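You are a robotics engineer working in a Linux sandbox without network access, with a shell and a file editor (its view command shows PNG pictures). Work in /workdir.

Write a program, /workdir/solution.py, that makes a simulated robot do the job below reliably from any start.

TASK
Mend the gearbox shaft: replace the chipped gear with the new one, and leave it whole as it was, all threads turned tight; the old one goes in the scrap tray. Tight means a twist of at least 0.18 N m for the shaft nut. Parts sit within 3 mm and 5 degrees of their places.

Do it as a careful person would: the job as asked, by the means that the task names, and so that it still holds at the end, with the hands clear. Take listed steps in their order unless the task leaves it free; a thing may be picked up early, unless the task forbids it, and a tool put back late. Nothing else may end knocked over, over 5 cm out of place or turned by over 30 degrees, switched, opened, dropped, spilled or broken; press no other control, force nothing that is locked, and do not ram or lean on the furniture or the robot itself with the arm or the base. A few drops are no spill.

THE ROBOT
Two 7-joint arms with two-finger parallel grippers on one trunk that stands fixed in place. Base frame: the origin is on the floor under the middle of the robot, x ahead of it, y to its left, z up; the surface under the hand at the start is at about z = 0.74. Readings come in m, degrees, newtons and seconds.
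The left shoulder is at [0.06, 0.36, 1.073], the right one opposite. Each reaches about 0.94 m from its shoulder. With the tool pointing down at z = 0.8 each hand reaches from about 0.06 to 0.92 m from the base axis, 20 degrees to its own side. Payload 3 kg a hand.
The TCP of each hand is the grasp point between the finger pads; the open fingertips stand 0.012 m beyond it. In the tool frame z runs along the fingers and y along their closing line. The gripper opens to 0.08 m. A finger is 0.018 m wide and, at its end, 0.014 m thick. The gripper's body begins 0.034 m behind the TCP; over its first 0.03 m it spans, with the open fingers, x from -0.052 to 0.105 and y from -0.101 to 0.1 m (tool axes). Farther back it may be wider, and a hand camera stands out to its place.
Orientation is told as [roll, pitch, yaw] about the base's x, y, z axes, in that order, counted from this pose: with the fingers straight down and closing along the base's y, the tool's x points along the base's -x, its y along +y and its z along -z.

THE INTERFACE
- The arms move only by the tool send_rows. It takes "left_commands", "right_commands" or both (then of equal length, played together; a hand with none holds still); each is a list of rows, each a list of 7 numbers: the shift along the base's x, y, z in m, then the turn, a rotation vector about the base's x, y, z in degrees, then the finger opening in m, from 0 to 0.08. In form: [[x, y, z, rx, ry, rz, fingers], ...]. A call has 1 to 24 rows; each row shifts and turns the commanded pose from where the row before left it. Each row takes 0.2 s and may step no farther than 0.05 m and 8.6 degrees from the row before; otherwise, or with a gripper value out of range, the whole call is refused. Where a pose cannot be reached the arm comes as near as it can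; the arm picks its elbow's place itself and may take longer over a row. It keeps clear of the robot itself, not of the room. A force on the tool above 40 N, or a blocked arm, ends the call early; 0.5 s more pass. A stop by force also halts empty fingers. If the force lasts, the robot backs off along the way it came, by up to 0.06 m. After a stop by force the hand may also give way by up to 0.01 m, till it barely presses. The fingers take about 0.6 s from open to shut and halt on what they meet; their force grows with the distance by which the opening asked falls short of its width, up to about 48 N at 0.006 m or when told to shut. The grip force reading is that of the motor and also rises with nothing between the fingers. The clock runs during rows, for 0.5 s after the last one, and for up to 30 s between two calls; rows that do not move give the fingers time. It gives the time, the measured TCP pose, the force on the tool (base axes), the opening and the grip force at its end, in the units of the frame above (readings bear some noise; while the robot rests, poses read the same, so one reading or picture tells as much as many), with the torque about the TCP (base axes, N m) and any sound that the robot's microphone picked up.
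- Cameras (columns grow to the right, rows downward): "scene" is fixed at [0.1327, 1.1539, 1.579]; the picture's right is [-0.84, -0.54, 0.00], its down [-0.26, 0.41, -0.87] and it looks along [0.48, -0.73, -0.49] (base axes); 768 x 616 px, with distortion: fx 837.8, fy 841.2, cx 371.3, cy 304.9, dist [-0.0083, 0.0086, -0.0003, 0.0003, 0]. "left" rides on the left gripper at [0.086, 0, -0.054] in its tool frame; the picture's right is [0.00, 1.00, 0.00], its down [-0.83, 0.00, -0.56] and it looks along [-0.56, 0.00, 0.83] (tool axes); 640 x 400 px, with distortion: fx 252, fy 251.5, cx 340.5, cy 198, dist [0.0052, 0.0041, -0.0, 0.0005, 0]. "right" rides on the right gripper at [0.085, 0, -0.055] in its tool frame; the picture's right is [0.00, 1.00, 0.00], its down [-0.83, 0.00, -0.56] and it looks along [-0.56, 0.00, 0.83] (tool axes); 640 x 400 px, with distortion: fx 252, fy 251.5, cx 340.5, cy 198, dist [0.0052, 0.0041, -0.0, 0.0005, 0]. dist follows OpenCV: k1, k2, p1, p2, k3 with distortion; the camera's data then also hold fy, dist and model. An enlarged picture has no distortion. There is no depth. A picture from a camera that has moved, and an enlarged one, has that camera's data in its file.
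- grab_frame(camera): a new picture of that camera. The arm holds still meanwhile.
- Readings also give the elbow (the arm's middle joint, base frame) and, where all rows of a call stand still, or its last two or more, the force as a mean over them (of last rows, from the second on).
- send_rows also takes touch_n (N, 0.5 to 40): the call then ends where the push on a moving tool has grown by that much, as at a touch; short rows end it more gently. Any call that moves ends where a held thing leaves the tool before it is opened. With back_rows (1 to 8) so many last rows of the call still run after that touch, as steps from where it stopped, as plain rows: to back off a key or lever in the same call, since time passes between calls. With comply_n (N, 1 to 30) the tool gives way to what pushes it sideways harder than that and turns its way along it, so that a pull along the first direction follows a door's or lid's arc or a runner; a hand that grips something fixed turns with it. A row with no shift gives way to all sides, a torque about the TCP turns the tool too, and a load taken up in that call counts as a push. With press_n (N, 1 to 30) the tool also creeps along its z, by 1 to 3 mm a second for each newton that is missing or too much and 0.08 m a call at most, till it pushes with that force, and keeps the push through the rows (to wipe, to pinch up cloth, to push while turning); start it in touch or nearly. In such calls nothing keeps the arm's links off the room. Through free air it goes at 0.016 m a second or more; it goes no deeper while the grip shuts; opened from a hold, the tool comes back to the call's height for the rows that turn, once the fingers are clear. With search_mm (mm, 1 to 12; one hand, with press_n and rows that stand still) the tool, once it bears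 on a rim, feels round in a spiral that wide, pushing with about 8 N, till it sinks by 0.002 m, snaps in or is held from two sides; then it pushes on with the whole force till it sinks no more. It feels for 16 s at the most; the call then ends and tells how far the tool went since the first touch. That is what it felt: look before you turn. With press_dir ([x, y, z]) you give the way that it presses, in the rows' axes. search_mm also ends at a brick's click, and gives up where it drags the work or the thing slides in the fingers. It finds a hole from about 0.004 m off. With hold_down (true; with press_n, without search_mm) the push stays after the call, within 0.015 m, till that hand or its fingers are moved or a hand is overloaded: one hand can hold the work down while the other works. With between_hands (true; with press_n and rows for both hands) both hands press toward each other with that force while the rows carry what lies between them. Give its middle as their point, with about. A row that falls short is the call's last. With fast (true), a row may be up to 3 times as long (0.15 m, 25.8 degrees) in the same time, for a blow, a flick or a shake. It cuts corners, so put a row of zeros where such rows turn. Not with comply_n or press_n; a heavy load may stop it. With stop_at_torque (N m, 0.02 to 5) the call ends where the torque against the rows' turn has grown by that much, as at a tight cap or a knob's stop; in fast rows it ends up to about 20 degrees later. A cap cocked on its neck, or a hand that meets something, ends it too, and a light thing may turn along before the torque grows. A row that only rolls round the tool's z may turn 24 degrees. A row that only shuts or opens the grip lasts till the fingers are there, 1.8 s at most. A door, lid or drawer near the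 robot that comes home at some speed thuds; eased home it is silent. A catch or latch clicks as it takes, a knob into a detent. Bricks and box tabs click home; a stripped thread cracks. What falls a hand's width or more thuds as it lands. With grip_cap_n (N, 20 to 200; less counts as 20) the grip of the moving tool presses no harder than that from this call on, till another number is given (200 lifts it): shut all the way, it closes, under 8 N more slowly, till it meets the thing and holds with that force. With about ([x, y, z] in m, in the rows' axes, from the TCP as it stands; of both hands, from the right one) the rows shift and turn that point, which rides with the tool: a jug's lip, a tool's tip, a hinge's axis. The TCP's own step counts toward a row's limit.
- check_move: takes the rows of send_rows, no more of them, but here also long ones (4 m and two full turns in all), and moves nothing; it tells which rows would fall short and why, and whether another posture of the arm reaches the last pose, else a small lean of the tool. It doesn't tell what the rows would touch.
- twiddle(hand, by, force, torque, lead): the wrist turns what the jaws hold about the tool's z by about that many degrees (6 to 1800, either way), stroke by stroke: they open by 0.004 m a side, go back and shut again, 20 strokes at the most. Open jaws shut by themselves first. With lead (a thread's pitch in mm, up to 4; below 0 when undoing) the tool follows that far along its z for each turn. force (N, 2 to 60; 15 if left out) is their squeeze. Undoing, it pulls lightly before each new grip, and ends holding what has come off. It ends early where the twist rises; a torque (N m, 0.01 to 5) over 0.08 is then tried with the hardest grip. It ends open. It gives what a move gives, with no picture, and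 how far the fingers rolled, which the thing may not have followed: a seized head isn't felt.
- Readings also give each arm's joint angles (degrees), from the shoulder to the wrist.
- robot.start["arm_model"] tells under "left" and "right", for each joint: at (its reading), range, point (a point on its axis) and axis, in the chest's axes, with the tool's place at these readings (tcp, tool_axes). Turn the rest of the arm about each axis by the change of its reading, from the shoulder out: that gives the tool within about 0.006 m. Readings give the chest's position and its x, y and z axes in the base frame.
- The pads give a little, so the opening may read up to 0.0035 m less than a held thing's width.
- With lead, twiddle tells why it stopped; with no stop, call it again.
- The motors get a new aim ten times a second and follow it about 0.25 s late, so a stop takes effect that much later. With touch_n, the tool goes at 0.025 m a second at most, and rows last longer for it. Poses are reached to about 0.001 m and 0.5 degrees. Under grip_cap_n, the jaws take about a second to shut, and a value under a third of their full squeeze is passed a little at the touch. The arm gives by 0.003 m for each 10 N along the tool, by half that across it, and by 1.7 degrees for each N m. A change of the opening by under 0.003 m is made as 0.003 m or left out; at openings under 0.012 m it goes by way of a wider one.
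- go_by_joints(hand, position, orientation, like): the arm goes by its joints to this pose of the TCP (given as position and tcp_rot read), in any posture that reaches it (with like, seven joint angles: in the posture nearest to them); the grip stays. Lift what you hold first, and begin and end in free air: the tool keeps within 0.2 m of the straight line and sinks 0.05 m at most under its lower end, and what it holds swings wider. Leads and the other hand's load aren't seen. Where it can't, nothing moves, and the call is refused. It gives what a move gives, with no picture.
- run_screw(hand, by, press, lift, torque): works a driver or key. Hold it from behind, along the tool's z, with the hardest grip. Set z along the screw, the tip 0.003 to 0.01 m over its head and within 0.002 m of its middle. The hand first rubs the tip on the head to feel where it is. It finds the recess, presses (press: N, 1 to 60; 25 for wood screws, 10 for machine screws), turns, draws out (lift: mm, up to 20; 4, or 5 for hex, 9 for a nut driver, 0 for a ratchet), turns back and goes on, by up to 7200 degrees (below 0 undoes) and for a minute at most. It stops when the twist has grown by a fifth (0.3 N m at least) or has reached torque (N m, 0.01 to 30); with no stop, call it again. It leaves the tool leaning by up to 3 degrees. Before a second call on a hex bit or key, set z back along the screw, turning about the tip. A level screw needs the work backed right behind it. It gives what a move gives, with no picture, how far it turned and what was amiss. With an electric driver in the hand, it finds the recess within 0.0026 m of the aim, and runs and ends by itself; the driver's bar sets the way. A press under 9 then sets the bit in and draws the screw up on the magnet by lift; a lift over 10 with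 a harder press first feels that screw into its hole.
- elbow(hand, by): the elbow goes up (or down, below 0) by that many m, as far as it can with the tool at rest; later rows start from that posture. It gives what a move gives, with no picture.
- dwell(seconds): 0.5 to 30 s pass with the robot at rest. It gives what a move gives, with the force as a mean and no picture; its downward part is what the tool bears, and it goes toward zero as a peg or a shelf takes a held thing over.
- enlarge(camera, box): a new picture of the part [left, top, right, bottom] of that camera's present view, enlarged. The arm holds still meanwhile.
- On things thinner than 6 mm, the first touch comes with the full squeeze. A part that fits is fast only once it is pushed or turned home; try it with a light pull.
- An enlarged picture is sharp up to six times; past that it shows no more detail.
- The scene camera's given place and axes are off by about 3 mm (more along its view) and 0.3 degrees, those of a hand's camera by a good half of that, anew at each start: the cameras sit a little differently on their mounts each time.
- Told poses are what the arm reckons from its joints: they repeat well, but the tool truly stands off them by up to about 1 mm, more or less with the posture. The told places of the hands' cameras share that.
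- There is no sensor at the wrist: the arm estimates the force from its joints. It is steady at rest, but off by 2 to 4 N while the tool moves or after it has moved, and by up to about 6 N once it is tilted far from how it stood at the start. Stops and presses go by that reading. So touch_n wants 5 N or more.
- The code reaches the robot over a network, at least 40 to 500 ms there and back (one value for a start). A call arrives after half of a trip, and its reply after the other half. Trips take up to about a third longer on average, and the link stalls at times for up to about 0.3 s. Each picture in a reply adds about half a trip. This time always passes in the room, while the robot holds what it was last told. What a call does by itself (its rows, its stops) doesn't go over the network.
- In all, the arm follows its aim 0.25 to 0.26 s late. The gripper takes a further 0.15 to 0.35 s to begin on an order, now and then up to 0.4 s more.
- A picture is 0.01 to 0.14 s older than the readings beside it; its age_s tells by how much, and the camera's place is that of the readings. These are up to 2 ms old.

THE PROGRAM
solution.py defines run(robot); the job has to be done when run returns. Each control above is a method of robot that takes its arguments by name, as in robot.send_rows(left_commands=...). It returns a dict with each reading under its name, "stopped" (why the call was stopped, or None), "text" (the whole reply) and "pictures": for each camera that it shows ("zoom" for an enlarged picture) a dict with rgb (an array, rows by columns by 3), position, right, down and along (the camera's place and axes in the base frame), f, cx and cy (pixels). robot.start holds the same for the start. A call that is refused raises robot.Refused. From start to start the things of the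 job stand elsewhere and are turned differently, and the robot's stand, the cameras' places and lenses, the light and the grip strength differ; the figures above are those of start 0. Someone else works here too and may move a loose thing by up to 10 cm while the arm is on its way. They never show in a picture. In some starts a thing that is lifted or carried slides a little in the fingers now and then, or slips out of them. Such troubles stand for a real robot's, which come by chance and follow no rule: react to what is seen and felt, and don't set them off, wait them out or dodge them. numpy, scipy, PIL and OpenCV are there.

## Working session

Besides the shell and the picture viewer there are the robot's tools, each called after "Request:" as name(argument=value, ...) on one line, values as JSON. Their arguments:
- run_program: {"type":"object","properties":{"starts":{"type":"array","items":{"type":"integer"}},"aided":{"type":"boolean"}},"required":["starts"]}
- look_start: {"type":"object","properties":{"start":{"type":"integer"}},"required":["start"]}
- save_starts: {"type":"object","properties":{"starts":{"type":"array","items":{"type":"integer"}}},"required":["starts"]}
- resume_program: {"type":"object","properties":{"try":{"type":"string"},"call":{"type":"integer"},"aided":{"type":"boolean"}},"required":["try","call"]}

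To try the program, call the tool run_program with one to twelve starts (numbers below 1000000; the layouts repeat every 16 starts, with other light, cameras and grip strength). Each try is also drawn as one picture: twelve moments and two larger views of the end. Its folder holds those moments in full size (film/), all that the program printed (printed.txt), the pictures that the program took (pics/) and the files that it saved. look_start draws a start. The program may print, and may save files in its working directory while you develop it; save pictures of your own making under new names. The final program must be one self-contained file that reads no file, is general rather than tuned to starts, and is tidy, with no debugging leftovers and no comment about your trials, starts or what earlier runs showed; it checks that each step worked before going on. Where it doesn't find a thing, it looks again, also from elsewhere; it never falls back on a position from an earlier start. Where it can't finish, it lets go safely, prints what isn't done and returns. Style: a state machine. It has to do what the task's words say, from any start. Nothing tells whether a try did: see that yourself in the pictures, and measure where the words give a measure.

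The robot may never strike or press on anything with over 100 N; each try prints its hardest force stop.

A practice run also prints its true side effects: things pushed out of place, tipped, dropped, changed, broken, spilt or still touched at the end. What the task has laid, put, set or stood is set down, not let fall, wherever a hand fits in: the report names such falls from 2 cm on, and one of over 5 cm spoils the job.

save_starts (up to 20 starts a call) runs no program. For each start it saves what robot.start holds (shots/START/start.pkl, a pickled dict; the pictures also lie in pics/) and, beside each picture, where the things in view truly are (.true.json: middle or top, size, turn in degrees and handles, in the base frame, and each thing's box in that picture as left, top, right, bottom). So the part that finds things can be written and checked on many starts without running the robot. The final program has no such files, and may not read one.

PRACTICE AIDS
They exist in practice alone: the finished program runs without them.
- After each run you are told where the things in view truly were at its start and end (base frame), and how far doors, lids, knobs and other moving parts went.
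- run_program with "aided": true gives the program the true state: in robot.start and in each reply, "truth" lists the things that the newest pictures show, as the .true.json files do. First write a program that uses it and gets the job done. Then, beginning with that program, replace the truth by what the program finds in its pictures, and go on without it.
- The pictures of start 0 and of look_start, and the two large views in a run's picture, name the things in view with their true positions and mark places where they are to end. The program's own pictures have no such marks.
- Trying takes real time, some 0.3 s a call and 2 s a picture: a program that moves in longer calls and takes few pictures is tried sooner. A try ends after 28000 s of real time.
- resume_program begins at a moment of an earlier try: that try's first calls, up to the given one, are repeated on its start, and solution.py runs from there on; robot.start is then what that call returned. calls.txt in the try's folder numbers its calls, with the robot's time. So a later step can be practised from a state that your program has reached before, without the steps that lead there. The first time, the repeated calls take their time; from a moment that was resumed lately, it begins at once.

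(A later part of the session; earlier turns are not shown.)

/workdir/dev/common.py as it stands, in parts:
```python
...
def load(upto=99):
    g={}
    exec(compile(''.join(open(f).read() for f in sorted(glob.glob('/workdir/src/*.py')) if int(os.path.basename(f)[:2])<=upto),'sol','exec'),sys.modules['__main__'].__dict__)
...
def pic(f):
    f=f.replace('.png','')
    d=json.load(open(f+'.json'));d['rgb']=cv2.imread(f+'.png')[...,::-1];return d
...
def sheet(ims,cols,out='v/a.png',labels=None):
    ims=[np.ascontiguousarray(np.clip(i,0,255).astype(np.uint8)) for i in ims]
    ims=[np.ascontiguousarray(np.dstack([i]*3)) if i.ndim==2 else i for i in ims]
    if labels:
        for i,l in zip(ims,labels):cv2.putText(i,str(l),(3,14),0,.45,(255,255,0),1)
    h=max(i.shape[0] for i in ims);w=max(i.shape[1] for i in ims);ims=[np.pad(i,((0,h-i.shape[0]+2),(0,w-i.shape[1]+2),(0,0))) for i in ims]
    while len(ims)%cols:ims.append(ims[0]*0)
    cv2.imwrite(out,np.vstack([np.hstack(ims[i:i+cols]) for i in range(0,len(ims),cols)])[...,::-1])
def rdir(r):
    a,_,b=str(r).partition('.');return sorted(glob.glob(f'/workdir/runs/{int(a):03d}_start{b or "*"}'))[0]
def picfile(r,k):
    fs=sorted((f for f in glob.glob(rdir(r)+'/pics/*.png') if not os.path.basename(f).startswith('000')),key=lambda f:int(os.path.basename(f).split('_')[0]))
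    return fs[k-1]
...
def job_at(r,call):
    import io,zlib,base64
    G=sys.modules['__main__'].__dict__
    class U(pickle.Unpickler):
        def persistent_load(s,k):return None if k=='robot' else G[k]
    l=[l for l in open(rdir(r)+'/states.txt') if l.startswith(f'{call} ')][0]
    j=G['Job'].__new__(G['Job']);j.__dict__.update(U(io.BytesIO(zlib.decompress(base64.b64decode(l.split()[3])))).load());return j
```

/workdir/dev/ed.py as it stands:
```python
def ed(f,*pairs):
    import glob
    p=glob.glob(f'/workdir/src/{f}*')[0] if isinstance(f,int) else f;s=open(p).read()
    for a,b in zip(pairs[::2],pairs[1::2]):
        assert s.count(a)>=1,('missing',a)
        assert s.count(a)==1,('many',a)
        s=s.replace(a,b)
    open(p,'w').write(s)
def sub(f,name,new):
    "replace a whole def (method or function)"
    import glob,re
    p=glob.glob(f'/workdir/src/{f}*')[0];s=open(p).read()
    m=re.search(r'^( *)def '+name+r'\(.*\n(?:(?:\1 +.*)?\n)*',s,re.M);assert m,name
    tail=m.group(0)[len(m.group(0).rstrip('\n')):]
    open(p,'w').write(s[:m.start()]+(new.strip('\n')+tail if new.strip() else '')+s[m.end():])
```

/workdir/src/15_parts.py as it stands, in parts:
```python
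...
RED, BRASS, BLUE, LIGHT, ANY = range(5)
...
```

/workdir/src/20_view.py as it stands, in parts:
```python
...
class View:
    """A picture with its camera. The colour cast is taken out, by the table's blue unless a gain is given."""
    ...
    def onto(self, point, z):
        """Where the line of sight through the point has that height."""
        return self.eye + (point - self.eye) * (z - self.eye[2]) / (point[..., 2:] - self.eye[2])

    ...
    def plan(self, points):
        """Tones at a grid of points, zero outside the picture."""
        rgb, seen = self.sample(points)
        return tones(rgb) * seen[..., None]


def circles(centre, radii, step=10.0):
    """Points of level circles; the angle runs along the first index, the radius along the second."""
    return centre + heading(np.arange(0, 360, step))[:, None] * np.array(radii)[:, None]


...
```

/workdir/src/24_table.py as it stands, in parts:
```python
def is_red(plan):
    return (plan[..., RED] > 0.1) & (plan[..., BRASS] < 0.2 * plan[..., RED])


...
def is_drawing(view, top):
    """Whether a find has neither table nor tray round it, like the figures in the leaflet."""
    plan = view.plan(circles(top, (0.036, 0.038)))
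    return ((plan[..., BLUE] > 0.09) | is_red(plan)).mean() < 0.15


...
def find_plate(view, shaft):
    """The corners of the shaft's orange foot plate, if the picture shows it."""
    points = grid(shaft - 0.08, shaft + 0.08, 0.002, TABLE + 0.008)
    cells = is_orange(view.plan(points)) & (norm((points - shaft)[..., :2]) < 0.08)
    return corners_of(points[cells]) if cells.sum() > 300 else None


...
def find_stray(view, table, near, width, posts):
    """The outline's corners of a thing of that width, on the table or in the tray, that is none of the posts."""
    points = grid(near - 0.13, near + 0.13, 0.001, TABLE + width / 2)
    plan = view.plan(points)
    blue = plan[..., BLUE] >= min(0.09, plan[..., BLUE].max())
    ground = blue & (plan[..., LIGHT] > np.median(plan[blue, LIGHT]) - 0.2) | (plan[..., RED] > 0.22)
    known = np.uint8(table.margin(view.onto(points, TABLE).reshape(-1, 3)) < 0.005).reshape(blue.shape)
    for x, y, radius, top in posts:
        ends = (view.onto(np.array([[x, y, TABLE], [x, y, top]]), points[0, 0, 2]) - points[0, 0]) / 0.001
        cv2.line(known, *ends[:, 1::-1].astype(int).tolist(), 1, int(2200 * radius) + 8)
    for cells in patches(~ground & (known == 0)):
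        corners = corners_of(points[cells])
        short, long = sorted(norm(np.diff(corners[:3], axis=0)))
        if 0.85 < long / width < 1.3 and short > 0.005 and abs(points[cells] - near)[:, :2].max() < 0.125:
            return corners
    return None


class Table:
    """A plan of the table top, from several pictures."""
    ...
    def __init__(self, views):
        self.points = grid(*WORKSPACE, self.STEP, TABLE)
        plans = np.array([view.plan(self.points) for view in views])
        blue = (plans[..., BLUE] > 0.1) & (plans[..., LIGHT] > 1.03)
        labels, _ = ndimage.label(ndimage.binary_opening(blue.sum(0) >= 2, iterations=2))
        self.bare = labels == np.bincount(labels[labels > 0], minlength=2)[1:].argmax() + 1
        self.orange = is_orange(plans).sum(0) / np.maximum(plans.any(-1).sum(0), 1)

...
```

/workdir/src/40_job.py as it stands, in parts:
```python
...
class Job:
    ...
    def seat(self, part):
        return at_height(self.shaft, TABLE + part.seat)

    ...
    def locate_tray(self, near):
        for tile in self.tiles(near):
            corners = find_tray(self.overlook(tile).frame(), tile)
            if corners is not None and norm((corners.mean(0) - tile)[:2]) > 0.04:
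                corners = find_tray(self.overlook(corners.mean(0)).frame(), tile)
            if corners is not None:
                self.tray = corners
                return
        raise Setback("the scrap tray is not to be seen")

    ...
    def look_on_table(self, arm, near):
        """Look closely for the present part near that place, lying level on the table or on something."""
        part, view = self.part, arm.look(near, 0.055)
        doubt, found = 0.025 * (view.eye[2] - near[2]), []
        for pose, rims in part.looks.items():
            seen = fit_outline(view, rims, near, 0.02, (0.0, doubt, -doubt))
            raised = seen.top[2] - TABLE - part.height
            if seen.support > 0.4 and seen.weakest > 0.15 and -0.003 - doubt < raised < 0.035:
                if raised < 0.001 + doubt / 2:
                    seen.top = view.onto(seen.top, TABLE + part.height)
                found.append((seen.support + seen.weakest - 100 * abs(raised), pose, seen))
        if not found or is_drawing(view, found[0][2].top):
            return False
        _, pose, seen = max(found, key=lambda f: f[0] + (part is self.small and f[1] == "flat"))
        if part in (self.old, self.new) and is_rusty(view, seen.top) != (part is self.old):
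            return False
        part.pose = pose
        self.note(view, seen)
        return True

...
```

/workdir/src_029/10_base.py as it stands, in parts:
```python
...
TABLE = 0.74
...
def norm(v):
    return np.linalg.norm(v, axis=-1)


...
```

```bash
cd /workdir && sed -n 351,700p src/40_job.py; cat dev/hooks.py dev/inject.py
```

```text
    def grasp_nut(self, way):
        """Take the nut on the shaft from above, with the wrist wound back for turning it that way."""
        arm = self.main
        azimuth = self.work_azimuth + wrap(self.nut.yaw + 90 - self.work_azimuth, 60)
        arm.travel(self.shaft, azimuth, 0.0, self.nut.gape)
        arm.follow(arm.roll(self.stroke(-way), 0.0, self.nut.gape))
        grip = Grip(arm, arm.azimuth, 0.0, self.nut.grip_offset(arm.azimuth, 0.0))
        self.grasp(grip, at_height(self.shaft, self.nut.top[2]))

    def regrip_nut(self, way):
        arm = self.main
        height = max(self.nut.top[2], self.seat(self.nut)[2]) + self.nut.grip_offset(0.0, 0.0)[2]
        turn_back = arm.roll(self.stroke(-way), 0.0, arm.jaws)
        arm.follow([(at_height(self.shaft, height), *rest) for _, *rest in turn_back])
        arm.move(jaws=0.0)
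        self.check_hold()

    # ---- states

    def survey(self):
        """Map the table and find the shaft and the tray."""
        views = [View(picture) for picture in self.robot.start["pictures"].values()]
        for x in (0.78, 0.66):
            views += [self.overlook(np.array([x, y, TABLE])).frame() for y in (-0.15, 0.5)]
            for plate in Table(views).plates():
                arm, top = self.overlook(plate), plate + self.bearing.seat * UP
                seen = fit_outline(arm.look(top, 0.06), self.bearing.rims[:1], top, 0.035)
                self.plate = find_plate(arm.frame(), seen.top)
                if seen.support > 0.4 and self.plate is not None:
                    self.shaft, self.table = seen.top, Table(views + [arm.lens])
                    self.locate_tray(np.array([x, -0.15, TABLE]))
                    self.table.clear(self.shaft, 0.085)
                    self.table.clear(self.tray.mean(0), 0.1)
                    self.main = min(self.arms, key=lambda a: a.model.reach(self.shaft))
                    return "sight"
        raise Setback("the shaft is not to be seen")

    def sight(self):
        """See the bearing from several sides: that gives the shaft's axis and the camera's true place."""
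        arm, rows, sightings = self.use(self.main), [], []
        for swing, tilt in ((180, 0.0), (90, 0.0), (0, 0.0), (0, LEAN)):
            arm.travel(self.shaft, self.work_azimuth + swing * arm.side, tilt, 0.08)
            seen = fit_outline(arm.look(self.shaft, 0.04), self.bearing.rims[:1], self.shaft)
            if seen.support > 0.3:
                weight = 2 if tilt else 1
                rows.append(weight * np.c_[np.eye(3), -arm.axes])
                sightings.append(weight * (seen.top - arm.axes @ arm.mount_error))
        if len(rows) < 3:
            raise Setback("the bearing is not clearly seen")
        rows.append([[0, 0, 1, 0, 0, 0]])
        sightings.append([TABLE + self.bearing.seat])
        solution = np.linalg.lstsq(np.vstack(rows), np.concatenate(sightings), rcond=None)[0]
        self.shaft, arm.mount_error = solution[:3], solution[3:]
        for part in self.parts:
            part.top = self.seat(part)
        return "choose"

    def choose(self):
        """Decide from where the parts are what comes next."""
        if self.setbacks > PATIENCE:
            return "give_up"
        if self.small.pose == "bare":
            self.small.pose, self.small.looks["flat"] = "flat", self.small.looks.pop("bare")
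            self.parts.insert(self.parts.index(self.small), make_ring(self.small.top))
        for self.part in self.parts:
            if self.part.place == "unknown":
                return "search"
            if self.part.awry:
                return "lay_flat" if self.held else "fetch"
        if self.old.place not in ("tray", "lost"):
            self.part = next(p for p in self.parts if p.place in ("hand", "shaft") or p is self.old)
            if self.part.place == "shaft":
                return "unscrew" if self.part is self.nut else "pull_off"
            if self.part.place == "hand":
                return "scrap" if self.part is self.old else "park"
            return "fetch"
        for self.part in reversed(self.parts):
            if self.part.place in ("hand", "table"):
                return "slide_on" if self.held else "fetch"
            if self.part is self.nut and not self.tight:
                return "screw"
            if self.part.place == "shaft" and not self.seated(self.part):
                return {self.bearing: "press", self.nut: "unscrew"}.get(self.part, "pull_off")
        return "finish"

    def search(self):
        """Find the present part on the table or in the tray."""
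        part = self.part
        if not any(self.look_round(tile) for tile in self.tiles(part.top)):
            print(f"the {part.name} is not to be found")
            part.place = "lost"
            return "choose" if part is self.old else "give_up"
        inside = cv2.pointPolygonTest(np.float32(self.tray[:, :2]), part.top[:2], True) > 0.02
        part.place = "tray" if part is self.old and inside else "table"
        self.table.clear(part.top, 0.045)
        return "choose"

    def unscrew(self):
        """Turn the nut stroke by stroke until a light pull lifts it."""
        arm, nut, self.tight = self.main, self.nut, False
        self.look_at_shaft()
        self.grasp_nut(1)
        for _ in range(20):
            angle = self.stroke(1)
            if not arm.follow(arm.roll(angle, PITCH * angle / 360, 0.0)[1:]):
                raise Setback("the nut does not turn")
            nut.top = nut.top + PITCH * angle / 360 * UP
            before = arm.position[2]
            arm.to_height(before + 0.004)
            self.check_hold()
            if arm.position[2] - before > 0.003 and arm.to_height(arm.CRUISE - 0.01, step=0.005, touch_n=12):
                self.check_hold()
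                return "choose"
            arm.let_go(0.046)
            self.regrip_nut(1)
        raise Setback("the nut does not come off")

    def pull_off(self):
        """Draw the topmost part up off the shaft."""
        arm, part = self.use(self.main), self.part
        if part is self.hub and self.spline_yaw is None:
            self.look_at_shaft()
            self.spline_yaw = part.yaw
        azimuth, tilt = self.work_azimuth, self.work_tilt
        grip = Grip(arm, azimuth, tilt, part.grip_offset(azimuth, tilt))
        arm.travel(self.shaft + grip.offset, azimuth, tilt, part.width + 0.009 if part is self.bearing else part.gape)
        self.grasp(grip, self.seat(part) if self.seated(part) else part.top)
        if part is self.bearing:    # turning it to and fro eases its press fit
            for swing in (70, 0):
                arm.move(arm.aim + 0.011 * UP, azimuth + swing * arm.side, touch_n=33)
        for _ in range(3):
            self.check_hold()
            if arm.to_height(arm.CRUISE, step=0.005, touch_n=25):
                self.check_hold()
                return "choose"
        raise Setback(f"the {part.name} sticks on the shaft")

    def park(self):
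        self.set_aside()
        return "choose"

    def scrap(self):
        """Set the chipped gear into the tray, or down where it can be taken so that it gets there."""
        top, grip = self.tray_grip([(self.held.arm, [self.held.tilt])])
        if grip:
            self.set_down(top, grip.azimuth, 0.006)
            self.locate_tray(top)
            return "search"
        self.set_aside([self.final_hold()])
        return "choose"

    def fetch(self):
        """Pick the present part up from the table, by way of a handier place if need be."""
        part, (arm, tilt) = self.part, self.final_hold()
        for _ in range(3):
            period = 180 if not part.rims else 60 * (part is self.nut)
            flats = (part.yaw + 90, period) if period else None
            splines = (self.work_azimuth + part.yaw - self.spline_yaw, 60) if part is self.hub else flats
            direct = not part.awry and self.best_grip(part.top, [(arm, [tilt])], splines)
            grip = direct or self.best_grip(part.top, [(a, TILTS) for a in self.arms], flats)
            if not grip:
                return "drag"
            if self.approach(grip):
                break
        self.grasp(grip, part.top)
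        if not direct and not part.awry:
            self.set_aside([(arm, tilt)])
        return "choose"

    def approach(self, grip):
        """Hover over the present part and look at it. True if it lies as the grip was planned for."""
        arm, part, expected = self.use(grip.arm), self.part, copy.copy(self.part)
        hover = part.top + grip.offset + (0.04 + 0.02 * part.awry) * UP
        if norm(arm.aim - hover) > 0.03 or abs(arm.azimuth - grip.azimuth) > 15:
            arm.travel(hover, grip.azimuth, grip.tilt, 0.08)
        arm.move(hover, grip.azimuth, grip.tilt, step=0.025)
        if part.rims and not self.look_on_table(arm, part.top):
            raise Setback(f"the {part.name} is not where it was")
        turned = part in (self.nut, self.hub) and abs(wrap(part.yaw - expected.yaw, 60)) > 2
        return norm(part.top - expected.top) < 0.004 and part.pose == expected.pose and not turned

    def drag(self):
        """Set a fingertip into the part's bore, or onto it, and draw it to where the fingers get round it."""
        part = self.part
        hooks = [self.best_grip(part.top, [(arm, TILTS) for arm in self.arms], opening=0.08, hook=side, least=0.005)
                 for side in (1, -1)]
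        if not any(hooks):
            raise Setback(f"the {part.name} is out of reach")
        grip = max(filter(None, hooks), key=lambda g: g.merit)
        self.approach(grip)
        arm, place, way = grip.arm, part.top + grip.offset, self.way_out(grip)
        arm.settle(at_height(place, arm.position[2]))
        if arm.feel_down(place[2] - 0.001) > 0.002:
            arm.to_height(arm.position[2] - 0.002)
        arm.move(arm.aim + way, step=0.005, touch_n=12)
        arm.move(arm.aim - 0.05 * way)
        arm.to_height(arm.CRUISE)
        part.top = part.top + way / 2
        self.setbacks += 1
        return "search"

    def lay_flat(self):
        """Set the held part down in the open and tip it, a quarter turn at a time, onto its proper side."""
        arm, part = self.held.arm, self.part
        self.set_aside([(arm, tilt) for tilt in TIPPING], 90)
        for tilt in {"upside down": TIPPING[1:], "on edge": TIPPING[2:]}.get(part.pose, ()):
            self.grasp(Grip(arm, arm.azimuth, TIPPING[0], part.grip_offset(arm.azimuth, TIPPING[0])), part.top)
            arm.to_height(TABLE + 0.045, step=0.01)
            arm.move(at_height(part.top, arm.aim[2]), tilt=tilt)
            arm.feel_down(TABLE + (part.width / 2 - 0.003 if tilt == TIPPING[1] else 0.016))
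            arm.let_go(part.gape)
            part.place, part.pose, part.top = "table", "on edge", at_height(part.top, TABLE + part.width)
            self.held = None
            arm.to_height(TABLE + 0.1, step=0.015)
        self.setbacks += 1
        return "search"

    def slide_on(self):
        """Lower the held part over the shaft as far as it slides."""
        arm, part = self.main, self.part
        azimuth = self.work_azimuth
        self.carry(at_height(self.shaft, arm.CRUISE - self.held.offset[2]), azimuth)
        if part is self.nut:
            self.held.offset = turn(UP, self.stroke(1)) @ self.held.offset
            arm.follow(arm.roll(self.stroke(1), 0.0, 0.0))
        stand = {self.bearing: 0.0115, self.nut: 0.0105}.get(part, 0.0)
        for _ in range(4):
            arm.to_height(TABLE + 0.169 + part.height + self.held.offset[2], step=0.005)
            self.look_in_hand()
            twist = wrap(self.spline_yaw - part.yaw, 60) if part is self.hub else 0.0
            self.held.offset = turn(UP, twist) @ self.held.offset
            goal = self.seat(part) + self.held.offset + stand * UP
            arm.move(arm.aim + at_height(goal - arm.position, 0), arm.azimuth + twist)
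            gap = arm.feel_down(goal[2] - 0.004) - 0.004
            self.check_hold()
            if gap < 0.002 and (part is not self.nut or arm.is_held_back(0.004 * arm.axes[:, 1])):
                break
        else:
            raise Setback(f"the {part.name} does not go onto the shaft")
        part.top = arm.position - self.held.offset
        if part is self.nut:
            return "screw"
        arm.let_go(part.gape)
        part.place, self.held = "shaft", None
        arm.to_height(arm.CRUISE, step=0.015)
        return "choose"

    def press(self):
        """Push the bearing home with the fingertips, one on each side of the thread."""
        arm = self.main
        arm.travel(self.shaft, self.work_azimuth, 0.0, 0.022)
        arm.to_height(self.seat(self.bearing)[2] + 0.012 - 0.019, step=0.003, touch_n=33)
        arm.to_height(arm.CRUISE, step=0.015)
        self.bearing.top = self.seat(self.bearing) + 0.003 * UP
        self.look_at_shaft()
        if not self.seated(self.bearing):
            raise Setback("the bearing is not home")
        return "choose"

    def screw(self):
        """Run the nut down and turn it tight."""
        arm, nut = self.main, self.nut
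        if nut.place == "shaft":
            self.look_at_shaft()
            self.grasp_nut(-1)
        arm.to_height(arm.position[2] - 0.0015)
        for _ in range(22):
            angle, idle = self.stroke(-1), arm.twist
            ran = arm.follow(arm.roll(angle, PITCH * angle / 360, 0.0)[1:], stop_at_torque=TIGHT)
            self.check_hold()
            for _ in range(0 if ran else 6):
                if arm.twist - idle < TIGHT + 0.15:
                    arm.move(azimuth=arm.azimuth - 0.8)
            nut.top, loaded = nut.top + PITCH * angle / 360 * ran * UP, arm.twist
            arm.let_go(0.046)
            if not ran and loaded - arm.twist > TIGHT:
                break
            self.regrip_nut(-1)
        else:
            raise Setback("the nut does not come tight")
        nut.place, self.held, self.tight = "shaft", None, True
        arm.to_height(arm.CRUISE, step=0.015)
        self.look_at_shaft()
        if not self.seated(nut):
            raise Setback("the nut is tight but not down")
        return "choose"

    def recover(self):
        """Free the hand and find out where the present part is."""
        part = self.part
        if part is None:
            return "sight"
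        if self.held and self.held.arm.opening > part.width - 0.009:
            arm = self.held.arm
            if arm.to_height(arm.CRUISE, step=0.005, touch_n=12):
                self.set_aside()
                if part is self.old:
                    self.locate_tray(self.tray.mean(0))
                return "choose"
        if self.held:
            part.top = self.held.arm.position
        for arm in self.arms:
            if arm.aim[2] < arm.CRUISE + 0.01:
                arm.let_go(part.gape)
                arm.to_height(arm.CRUISE, step=0.01)
        part.place, part.pose, self.held = "unknown", "flat", None
        if norm((part.top - self.shaft)[:2]) < 0.08 and part.top[2] > TABLE + BARE_SEAT:
            self.feel_shaft()
        return "choose"

    def give_up(self):
        """Lower what is still held onto whatever is under it."""
        if self.held:
            self.held.arm.feel_down(TABLE + 0.014, step=0.005)
            self.held.arm.let_go(self.part.gape)
        return "finish"

    def finish(self):
        for arm in self.arms:
            arm.rest()


def run(robot):
    Job(robot).run()


# ======================= development hooks =======================
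import time as _time
np.set_printoptions(precision=4, suppress=True, linewidth=200)
_T = {}; _clock = [0.0]; _n = [0]; _p = [0, 0]; _log = open('log.txt', 'w')
def LOG(*a): print(f'[{_n[0]} {_clock[0]:.0f}]', *a, file=_log, flush=True)
class _Spy:
    def __init__(s, r): s.r = r; s.start = r.start; s.Refused = r.Refused; s.truth(r.start)
    def truth(s, o):
        for t in o.get('truth') or []:
            if 'centre' in t and not (t['name'] in ('synchro hub', 'brass synchro ring') and .78 < t['centre'][2] < .81 and t['tilt'] == 0 and 'large gear' in _T and np.hypot(*(np.array(t['centre']) - _T['large gear']['centre'])[:2]) < .005):
                _T[t['name'].replace('black ', '')] = dict(t, n=_n[0])
    def __getattr__(s, name):
        def call(**k):
            o = getattr(s.r, name)(**k); _n[0] += 1; _clock[0] = o.get('clock', _clock[0])
            if name in ('enlarge', 'grab_frame'): s.truth(o); _p[0] += 1; _p[1] = _p[0]
            for h in ('left', 'right'):
                if h + '_commands' in k or k.get('hand') == h:
                    extra = [l[:130] for l in o['text'].split('\n') if not l.startswith(('left_', 'right_', 'chest', 'clock')) and 'joints allow' not in l and 'stops so far' not in l]
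                    rows = np.array(k.get(h + '_commands', [[0] * 7]))
                    LOG('   .', h[0], len(rows), 'd', (rows[:, :3].sum(0) * 1000).round(1), rows[:, 5].sum().round(), 'p', np.array(o[h + '_position']), 'f', o[h + '_ft_force'], 'tz', o[h + '_wrist_torque'][2], 'o', o[h + '_opening'], o[h + '_grasp_force'], 'q', np.round(o[h + '_joint angles']).astype(int), *(['!!'] + extra if extra else []))
            return o
        return call
_fit = fit_outline
_J = [None, None]
def fit_outline(view, rims, top, *a, **k):
    s = _fit(view, rims, top, *a, **k); name = _J[0].part.name if _J[0].part else 'ball bearing'; t = _T.get(name); e = ''
    if t and t['n'] == _n[0]: e = f"ERR {((s.top - [*t['centre'][:2], t['foot_top_z'][1]]) * 1000).round(1)} yaw {t['yaw']} tilt {t['tilt']}"
    LOG(f' fit #{_p[1]}', name, s.top, 'moved', ((s.top - top) * 1000).round(1), f'yaw {s.yaw:.1f} lean {s.lean:.1f} sup {s.support:.2f}/{s.weakest:.2f}', e)
    with open('fits.txt', 'a') as f: print(repr(dict(k=_p[1], name=name, eye=view.eye.tolist(), top=top.tolist(), a=[np.array(x).tolist() for x in a], truth=t if t and t['n'] == _n[0] else None, state=_J[1], held=bool(_J[0].held))), file=f)
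    return s
def _wrap(name):
    f = getattr(Job, name)
    def g(self, *a, **k):
        _J[:] = self, name; LOG('STATE', name, self.part.name if self.part else '')
        if name not in ('choose', 'survey'): _dump(self, name)
        try: return f(self, *a, **k)
        except Setback as e: LOG('SETBACK', e); raise
        finally:
            if name == 'sight': LOG(' shaft', self.shaft, 'mount', self.main.mount_error * 1000, self.main.hand)
    setattr(Job, name, g)
for _s in Job.STATES: _wrap(_s)
_run = run
def run(robot):
    t = _time.time()
    try: (_resume if _RESUME else _run)(_Spy(robot))
    finally: print(f'calls {_n[0]} sim {_clock[0]:.0f} real {_time.time() - t:.0f}')
import pickle as _pk, io as _io, zlib as _zl, base64 as _b64
class _P(_pk.Pickler):
    def persistent_id(s, o):
        if isinstance(o, _Spy): return 'robot'
        if isinstance(o, type) and globals().get(o.__name__) is o and o.__name__ != 'Rotation': return o.__name__
class _U(_pk.Unpickler):
    def persistent_load(s, k): return s.robot if k == 'robot' else globals()[k]
def _dump(job, name):
    for a in job.arms: a.lens = copy.copy(a.lens); a.lens.rgb = None
    b = _io.BytesIO(); _P(b).dump(job.__dict__)
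    with open('states.txt', 'a') as f: print(_n[0], name, job.part.name.replace(' ', '_') if job.part else '-', _b64.b64encode(_zl.compress(b.getvalue())).decode(), file=f)
_RESUME = []
def _load(robot, line):
    n, name, _, blob = line.split()
    u = _U(_io.BytesIO(_zl.decompress(_b64.b64decode(blob)))); u.robot = robot
    return int(n), name, u.load()
def _resume(robot):
    (n, name, old), act = min(((_load(robot, l), act) for l, act in _RESUME), key=lambda o: sum(norm(a.position - robot.start[a.hand + '_position']) + norm(a.model.zero - robot.start['arm_model'][a.hand]['at']) * 0 if 'arm_model' in robot.start else norm(a.position - robot.start[a.hand + '_position']) for a in o[0][2]['arms']))
    _n[0] = n
    init = Arm.__init__; Arm.__init__ = lambda *a: None
    job = Job(robot); Arm.__init__ = init
    job.__dict__.update(old); fresh = {p.name: p for p in make_parts() + [make_ring(None)]}
    if len(job.parts) > 7: fresh['small gear'].looks['flat'] = fresh['small gear'].looks.pop('bare')
    for p in job.parts:
        for k, v in fresh[p.name].__dict__.items():
            if k not in p.__dict__ or k in ('width', 'height', 'seat', 'tips', 'looks'): setattr(p, k, v)
    if job.plate is None: job.plate = np.array([at_height(job.shaft[:2] + d, .748) for d in ((-.049, -.059), (.049, -.059), (.049, .059), (-.049, .059))])
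    for a in job.arms:
        a.read(robot.start)
        if not hasattr(a, 'home'): a.home = at_height(a.model.shoulder + 0.58 * heading(18.0 * a.side), TABLE + 0.36); a.lens.gain = 1.0
    box = dict(job=job, name=name); exec(act, globals(), box)
    Job.survey = lambda self: box['name']
    job.run()
def stop_at(state, part=None):
    f = getattr(Job, state)
    setattr(Job, state, lambda self: None if part is None or part in self.part.name else f(self))

_carry, _follow, _I = Job.carry, Arm.follow, dict(rng=None, on=False, n=0)
def _carry2(self, *a):
    if _I['rng'] is None: _I['rng'] = np.random.default_rng(int(self.shaft[0] * 1e9) % 100000 + _SEED)
    _I['on'] = _I['rng'].random() < _PDROP * (2 if self.part is self.new else 1) and not self.part.awry and _I['n'] < 4
    try: return _carry(self, *a)
    finally: _I['on'] = False
def _follow2(self, path, **k):
    if not _I['on']: return _follow(self, path, **k)
    _I['on'] = False; rng = _I['rng']; high = [i for i, p in enumerate(path) if p[0][2] > TABLE + .075]
    if not high: return _follow(self, path, **k)
    _I['n'] += 1; _follow(self, path[:rng.choice(high) + 1]); t = self.tilt; d = rng.uniform(5, 40)
    if self.aim[2] > self.CRUISE - .02: self.to_height(self.aim[2] + .01)
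    self.move(tilt=t - d if t > 20 else t + d); LOG('INJECT', _J[0].part.name, self.aim, round(d))
    self.move(jaws=.08); self.move(tilt=t, jaws=0.0); return False
Job.carry, Arm.follow, _PDROP, _SEED, PATIENCE = _carry2, _follow2, .3, 0, 30
```

```bash
cd /workdir && ls; ls tries 2>/dev/null | tail -5; cat dev/common.py; cat dev/pv.py; cat dev/ev.sh; cat dev/ontable.py; cat dev/ed.py; dev/ev.sh 32.0 0 40
```

```text
__pycache__
build.sh
dev
pics
runs
shots
solution.py
src
src_026
src_029
start0
v
import glob,json,pickle,os,sys,re
def load(upto=99):
    g={}
    exec(compile(''.join(open(f).read() for f in sorted(glob.glob('/workdir/src/*.py')) if int(os.path.basename(f)[:2])<=upto),'sol','exec'),sys.modules['__main__'].__dict__)
import numpy as np,cv2
np.set_printoptions(precision=4,suppress=True,linewidth=200)
def pic(f):
    f=f.replace('.png','')
    d=json.load(open(f+'.json'));d['rgb']=cv2.imread(f+'.png')[...,::-1];return d
def start(n): return pickle.load(open(f'/workdir/shots/{n}/start.pkl','rb'))
def sheet(ims,cols,out='v/a.png',labels=None):
    ims=[np.ascontiguousarray(np.clip(i,0,255).astype(np.uint8)) for i in ims]
    ims=[np.ascontiguousarray(np.dstack([i]*3)) if i.ndim==2 else i for i in ims]
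    if labels:
        for i,l in zip(ims,labels):cv2.putText(i,str(l),(3,14),0,.45,(255,255,0),1)
    h=max(i.shape[0] for i in ims);w=max(i.shape[1] for i in ims);ims=[np.pad(i,((0,h-i.shape[0]+2),(0,w-i.shape[1]+2),(0,0))) for i in ims]
    while len(ims)%cols:ims.append(ims[0]*0)
    cv2.imwrite(out,np.vstack([np.hstack(ims[i:i+cols]) for i in range(0,len(ims),cols)])[...,::-1])
def rdir(r):
    a,_,b=str(r).partition('.');return sorted(glob.glob(f'/workdir/runs/{int(a):03d}_start{b or "*"}'))[0]
def picfile(r,k):
    fs=sorted((f for f in glob.glob(rdir(r)+'/pics/*.png') if not os.path.basename(f).startswith('000')),key=lambda f:int(os.path.basename(f).split('_')[0]))
    return fs[k-1]
def mount(r):
    m=re.search(r'mount \[(.*?)\]',open(rdir(r)+'/log.txt').read());return np.array(m.group(1).split(),float)/1000
CAM=np.array([[0,1,0],[-.8267,0,-.5626],[-.5626,0,.8267]])
def RV(r,k,m=None):
    v=sys.modules['__main__'].View(pic(picfile(r,k)));v.eye=v.eye+v.axes@CAM@(mount(m or r));return v
def job_at(r,call):
    import io,zlib,base64
    G=sys.modules['__main__'].__dict__
    class U(pickle.Unpickler):
        def persistent_load(s,k):return None if k=='robot' else G[k]
    l=[l for l in open(rdir(r)+'/states.txt') if l.startswith(f'{call} ')][0]
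    j=G['Job'].__new__(G['Job']);j.__dict__.update(U(io.BytesIO(zlib.decompress(base64.b64decode(l.split()[3])))).load());return j
# pv.py cols width RUN:k,k,k ...
import sys;sys.path.insert(0,'/workdir/dev')
from common import *
if os.path.exists('/workdir/v/b.png'):os.remove('/workdir/v/b.png')
cols,w=int(sys.argv[1]),int(sys.argv[2]);ims=[];L=[]
for a in sys.argv[3:]:
    r,ks=a.split(':')
    for k in ks.split(','):
        f=sorted(glob.glob(rdir(r)+'/film/*'))[int(k[1:])] if k[0]=='f' else picfile(r,int(k))
        im=cv2.imread(f)[...,::-1];ims.append(cv2.resize(im,(w,im.shape[0]*w//im.shape[1]),interpolation=cv2.INTER_AREA));L.append(r+':'+k)
sheet(ims,cols,'/workdir/v/b.png',L)
#!/bin/bash
# ev.sh RUN a b : states, setbacks, injections and good fits
IFS=. read a b <<< "$1"; d=$(ls -d /workdir/runs/$(printf %03d $a)_start${b:-*} | head -1)
awk -v a=${2:-0} -v b=${3:-9999} '{n=substr($1,2)+0} n>=a&&n<=b' $d/log.txt | grep -E "STATE|SETBACK|INJECT| fit .*sup (0\.[${S:-4}-9]|1)" | grep -vE "STATE (choose|recover)" | sed -E 's/^\[([0-9]+) [0-9]+\]/\1/; s/moved \[[^]]*\]//; s/yaw [-0-9.]+ lean [-0-9.]+//; s/ +/ /g; s/\[ /[/g; s/(fit #[0-9]+) [a-z ]*/\1 /; s/STATE //' 
import sys,time;sys.path.insert(0,'/workdir/dev')
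from common import *;load(30)
R={}
for d in sorted(sum((glob.glob(f'/workdir/runs/{int(r):03d}_*') for r in sys.argv[2:]),[])):
    r=re.sub(r'.*/0*(\d+)_start',r'\1.',d);cnt={}
    for l in open(d+'/fits.txt'):
        f=eval(l);t=f['truth']
        if f['held'] or not t or not re.search(sys.argv[1],f['name']) or f['state'] in('survey','sight') or f['a'][0]>.05:continue
        P=[p for p in make_parts() if p.name==f['name']][0];key=(P.name,f['state']);cnt[key]=cnt.get(key,0)+1
        top=np.array([*t['centre'][:2],np.mean(t['foot_top_z'])+P.height/2])
        if norm((top-f['top'])[:2])>.015 or cnt[key]>2:continue
        v=View(pic(picfile(r,f['k'])),0,1.);v.eye=np.array(f['eye'])
        t0=time.time();s=fit_outline(v,P.rims,np.array(f['top']),*f['a'][:2])
        e=(s.top-top)*1000;R.setdefault(key,[]).append([*e,s.support,s.weakest,time.time()-t0])
for n,a in sorted(R.items()):a=np.array(a);print(*n,len(a),'mean',a.mean(0).round(2),'min',a.min(0)[:5].round(2),'max',a.max(0)[:3].round(1))
def ed(f,*pairs):
    import glob
    p=glob.glob(f'/workdir/src/{f}*')[0] if isinstance(f,int) else f;s=open(p).read()
    for a,b in zip(pairs[::2],pairs[1::2]):
        assert s.count(a)>=1,('missing',a)
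        assert s.count(a)==1,('many',a)
        s=s.replace(a,b)
    open(p,'w').write(s)
def sub(f,name,new):
    "replace a whole def (method or function)"
    import glob,re
    p=glob.glob(f'/workdir/src/{f}*')[0];s=open(p).read()
    m=re.search(r'^( *)def '+name+r'\(.*\n(?:(?:\1 +.*)?\n)*',s,re.M);assert m,name
    tail=m.group(0)[len(m.group(0).rstrip('\n')):]
    open(p,'w').write(s[:m.start()]+(new.strip('\n')+tail if new.strip() else '')+s[m.end():])
0 survey 
9 fit #3 [0.7738 0.1701 0.8817] sup 1.00/1.00 ERR [3.8 0.1 -5.3] yaw -90.0 tilt 0
15 sight 
18 fit #7 [0.7694 0.1683 0.8834] sup 0.64/0.64 ERR [-0.6 -1.7 -3.6] yaw -90.0 tilt 0
20 fit #8 [0.7688 0.1709 0.8833] sup 0.66/0.66 ERR [-1.2 0.9 -3.7] yaw -90.0 tilt 0
22 fit #9 [0.7712 0.1717 0.8834] sup 0.62/0.62 ERR [1.2 1.7 -3.6] yaw -90.0 tilt 0
24 fit #10 [0.7733 0.1723 0.885 ] sup 0.93/0.93 ERR [3.3 2.3 -2. ] yaw -90.0 tilt 0
24 search new gear
32 fetch new gear
32 drag new gear
34 SETBACK the new gear is hemmed in
36 search new gear
```

```bash
cd /workdir && S=2 dev/ev.sh 32.0 24 75; python dev/pv.py 3 520 32.0:1,2,11,12,13,14
```

```text
24 fit #10 [0.7733 0.1723 0.885 ] sup 0.93/0.93 ERR [3.3 2.3 -2. ] yaw -90.0 tilt 0
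24 search new gear
28 fit #12 [0.8735 0.1707 0.7655] sup 0.21/0.14 ERR [107.5 159.7 3.5] yaw -121.0 tilt 0
29 fit #13 [0.8734 0.1712 0.7738] sup 0.23/0.16 ERR [107.4 160.2 11.8] yaw -121.0 tilt 0
29 fit #13 [0.8751 0.1685 0.7692] sup 0.22/0.21 ERR [109.1 157.5 7.2] yaw -121.0 tilt 0
32 fetch new gear
32 drag new gear
34 SETBACK the new gear is hemmed in
36 search new gear
38 fit #16 [0.8773 0.2231 0.764 ] sup 0.20/0.14 ERR [111.3 212.1 2. ] yaw -121.0 tilt 0
38 fit #16 [0.8752 0.1734 0.7567] sup 0.21/0.16 ERR [109.2 162.4 -5.3] yaw -121.0 tilt 0
39 fit #17 [0.8757 0.1712 0.7657] sup 0.28/0.18 ERR [109.7 160.2 3.7] yaw -121.0 tilt 0
41 fit #18 [0.8734 0.1729 0.7615] sup 0.21/0.11 ERR [107.4 161.9 -0.5] yaw -121.0 tilt 0
41 fit #18 [0.8753 0.1706 0.7503] sup 0.22/0.14 ERR [109.3 159.6 -11.7] yaw -121.0 tilt 0
46 fit #21 [0.7658 0.0108 0.7635] sup 0.62/0.59 ERR [-0.2 -0.2 1.5] yaw -121.0 tilt 0
47 fit #22 [0.7652 0.0105 0.7597] sup 0.95/0.89 ERR [-0.8 -0.5 -2.3] yaw -121.0 tilt 0
47 fit #22 [0.7652 0.0105 0.7686] sup 0.64/0.39 ERR [-0.8 -0.5 6.6] yaw -121.0 tilt 0
47 unscrew shaft nut
49 fit #23 [0.7701 0.1698 0.9016] sup 0.91/0.84 ERR [0.1 -0.2 0.6] yaw -90.0 tilt 0
```

View /workdir/v/b.png

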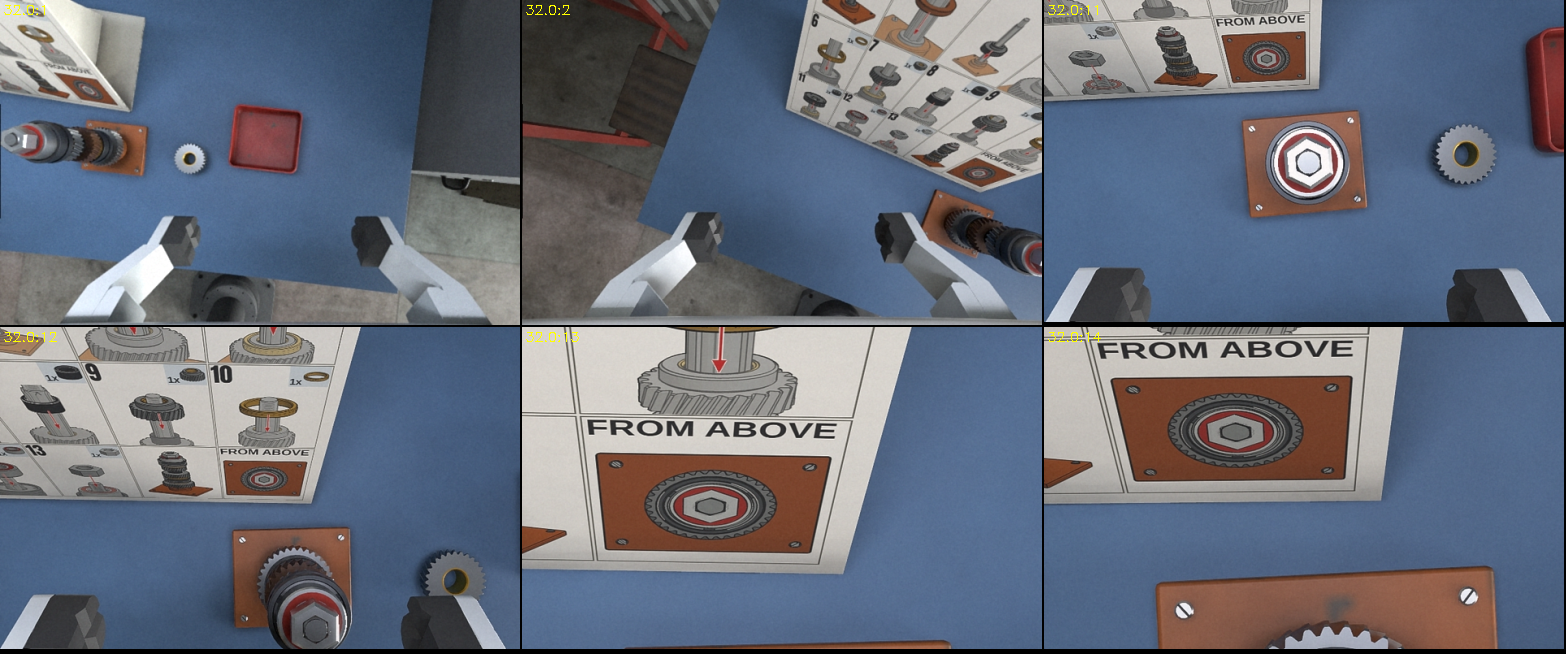

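```bash
cd /workdir && cp -r src src_032 && python - <<'E'
import sys;sys.path.insert(0,'dev')
from ed import *
sub(24,'is_drawing','')
ed(24,'''        self.orange = is_orange''','''        self.glimpsed = (plans[..., BLUE] > 0.1).any(0)
        self.orange = is_orange''',
'''| (plan[..., RED] > 0.22)
''','''| is_red(plan) & (plan[..., RED] > 0.22)
''')
sub(24,'clear','''
    def clear(self, outline):
        """Take a thing off the plan that is known by itself, and with it what it hid in some of the pictures."""
        cells = np.int32(np.rint((outline - self.points[0, 0])[:, 1::-1] / self.STEP))
        away = ndimage.distance_transform_edt(cv2.fillConvexPoly(np.ones(self.bare.shape), cells, 0)) * self.STEP
        self.bare |= (away < 0.008) | (away < 0.04) & self.glimpsed

    def is_open(self, place):
        """Whether a part may lie there: on the table, and not where something large is, such as the leaflet."""
        core = ndimage.distance_transform_edt(~self.bare) * self.STEP > 0.045
        return (norm((self.points[core] - place)[:, :2]) > 0.045).all()
''')
E
cat > dev/plan2.py <<'E'
import sys;sys.path.insert(0,'/workdir/dev')
from common import *;load(40)
ims=[];L=[]
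for r in sys.argv[1:]:
    d=rdir(r);views=[View(pic(f)) for f in sorted(glob.glob(d+'/pics/000*.png'))]+[View(pic(picfile(r,k))) for k in (1,2,4)]
    st=[l.split()[:2] for l in open(d+'/states.txt')];c=[a for a,b in st if b=='unscrew'][0];j=job_at(r,c)
    T=Table(views);b0=T.bare.copy();plate=find_plate(views[-1],j.shaft)
    T.clear(plate);T.clear(j.tray);op=T.is_open(j.new.top)
    core=ndimage.distance_transform_edt(~T.bare)*T.STEP>.045;cov=ndimage.distance_transform_edt(~core)*T.STEP<=.045
    T.clear(circles(j.new.top,[.03])[:,0])
    im=np.dstack([cov*120,T.bare*200,b0*200])[::-1,::-1][10:120,20:300]
    ims.append(cv2.resize(im.astype(np.uint8),None,fx=1.8,fy=1.8,interpolation=0));L.append(f'{r} {op} {len(views)}')
sheet(ims,3,'v/b.png',L)
E
ls runs | grep -E "^0(2[6-9]|32)" | tr '\n' ' '; ls runs/032_start0/pics | head -8
```

```text
026_start1 026_start11 026_start13 026_start14 026_start15 026_start2 026_start3 026_start4 026_start5 026_start6 026_start7 026_start9 027_start14 028_start9 029_start10 029_start11 029_start12 029_start15 029_start3 029_start5 029_start6 029_start7 029_start8 029_start9 032_start0 032_start1 032_start10 032_start11 032_start13 032_start14 032_start2 032_start4 032_start5 032_start7 032_start8 032_start9 000_left.json
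000_left.png
000_right.json
000_right.png
000_scene.json
000_scene.png
005_right.json
005_right.png
```

```bash
cd /workdir && python dev/plan2.py 32.0 32.1 32.2 29.3 32.4 32.5 29.6 32.7 32.8 32.9 32.10 32.11 29.12 32.13 32.14 29.15
```

```text
(no output)
```

View /workdir/v/b.png

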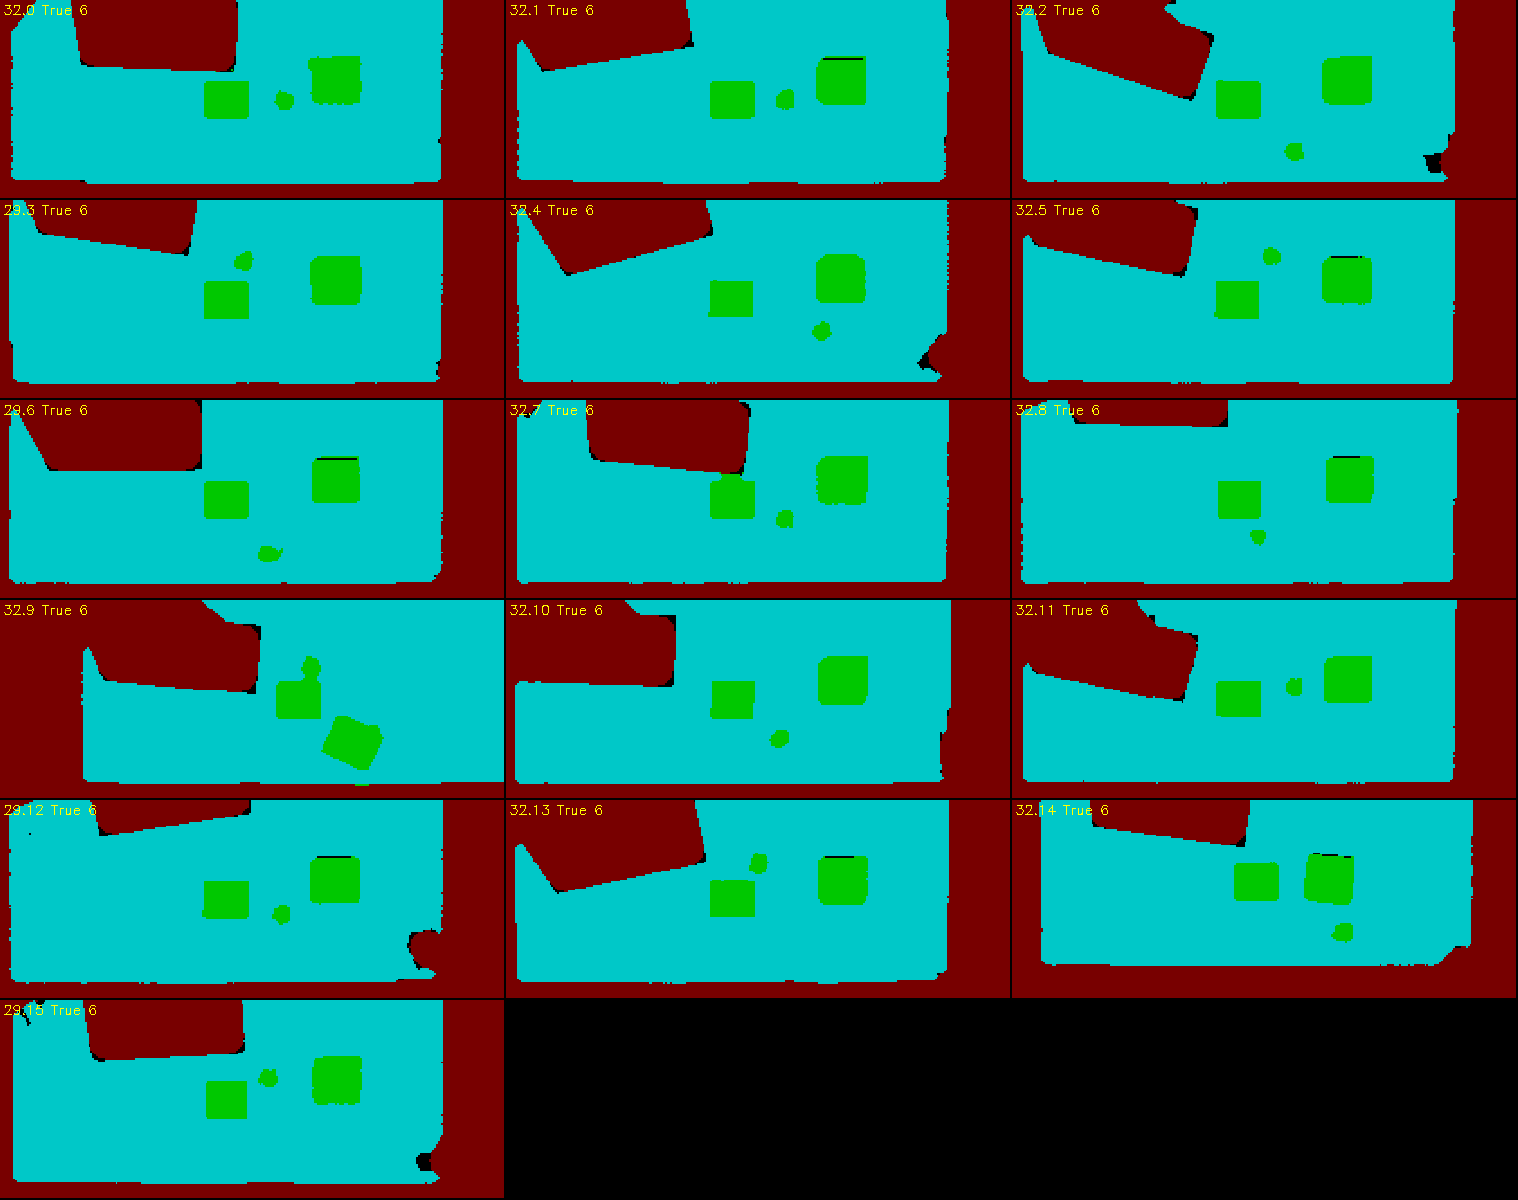

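```bash
cd /workdir && python - <<'E'
import sys;sys.path.insert(0,'dev')
from ed import *
ed(24,'(away < 0.008)','(away < 0.011)')
sub(24,'is_open','''
    def is_open(self, places):
        """Whether a part may lie there: on the table, and not where something large is, such as the leaflet."""
        return self.extent(self.extent(~self.bare, self.points) < 0.045, places) > 0.045

    def loose_thing(self):
        """The place of the largest thing on the plan that may be a part."""
        return self.points.reshape(-1, 3)[(self.extent(~self.bare & self.is_open(self.points), self.points)).argmax()]
''')
sub(24,'margin','''
    def extent(self, cells, places):
        """How far those cells of the plan extend round each of the places."""
        index = np.moveaxis((places - self.points[0, 0])[..., :2] / self.STEP, -1, 0)
        return ndimage.map_coordinates(ndimage.distance_transform_edt(cells) * self.STEP, index, order=1)

    def margin(self, places):
        return self.extent(self.bare, places)
''')
ed(24,'''np.uint8(table.margin(view.onto(points, TABLE).reshape(-1, 3)) < 0.005).reshape(blue.shape)''','''np.uint8(table.margin(view.onto(points, TABLE)) < 0.005)''')
ed(40,'''                    self.table.clear(self.shaft, 0.085)
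                    self.table.clear(self.tray.mean(0), 0.1)
''','''                    self.table.clear(self.plate)
''','''                self.tray = corners
                return
''','''                self.tray = corners
                return self.table.clear(corners)
''','''            part.top = self.seat(part)
        return "choose"
''','''            part.top = self.table.loose_thing() if part is self.new else self.seat(part)
        return "choose"
''','self.table.clear(part.top, 0.045)','self.table.clear(circles(part.top, [part.width / 2])[:, 0])',
'is_drawing(view, found[0][2].top)','not self.table.is_open(found[0][2].top)')
ed('dev/plan2.py',"op=T.is_open(j.new.top)","op=T.is_open(j.new.top);print(r,op,((T.loose_thing()-j.new.top)*1000).round(),T.is_open(np.array([.875,.171,.76])))")
E
python dev/plan2.py 32.0 32.1 32.2 29.3 32.4 32.5 29.6 32.7 32.8 32.9 32.10 32.11 29.12 32.13 32.14 29.15; dev/ev.sh 32.2 110 190; cat dev/lg.sh
```

```text
112 park synchro hub
114 INJECT synchro hub [0.7365 0.3265 0.845 ] 33
116 SETBACK the synchro hub is not in the fingers
118 search synchro hub
120 fit #21 [0.6642 0.2806 0.7562] sup 0.51/0.25 ERR [0.2 1.6 -1.8] yaw -78.0 tilt 0
121 fit #22 [0.6635 0.2798 0.755 ] sup 0.83/0.82 ERR [-0.5 0.8 -3. ] yaw -78.0 tilt 0
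121 pull_off small gear
127 park small gear
133 pull_off spacer
137 SETBACK the spacer is not in the fingers
139 SETBACK the spacer is not in the fingers
142 SETBACK the spacer is not in the fingers
145 SETBACK the spacer is not in the fingers
149 INJECT spacer [0.6162 0.1738 0.87 ] 16
151 SETBACK the spacer is not in the fingers
153 search spacer
188 give_up spacer
188 finish spacer
#!/bin/bash
# lg.sh RUN : short log ; lg.sh RUN a b : full log of calls a..b
IFS=. read a b <<< "$1"; d=$(ls -d /workdir/runs/$(printf %03d $a)_start${b:-*} | head -1)
if [ -z "$2" ]; then grep -vE "^\[[0-9 ]*\]    \. [^!]*$|STATE choose" $d/log.txt | sed -E 's/\] +fit/] fit/; s/ +/ /g; s/ f \[.*!!/ !!/' | cut -c1-190
else awk -v a=$2 -v b=$3 '{n=substr($1,2)+0} n>=a&&n<=b' $d/log.txt | grep -v "STATE choose" | sed -E 's/ +/ /g; s/, / /g' | cut -c1-${4:-220}; fiTraceback (most recent call last):
  File "/workdir/dev/plan2.py", line 8, in <module>
    T.clear(plate);T.clear(j.tray);op=T.is_open(j.new.top);print(r,op,((T.loose_thing()-j.new.top)*1000).round(),T.is_open(np.array([.875,.171,.76])))
                                      ~~~~~~~~~^^^^^^^^^^^
  File "sol", line 405, in is_open
  File "sol", line 417, in extent
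    raise RuntimeError('input and output rank must be > 0')
RuntimeError: input and output rank must be > 0
```

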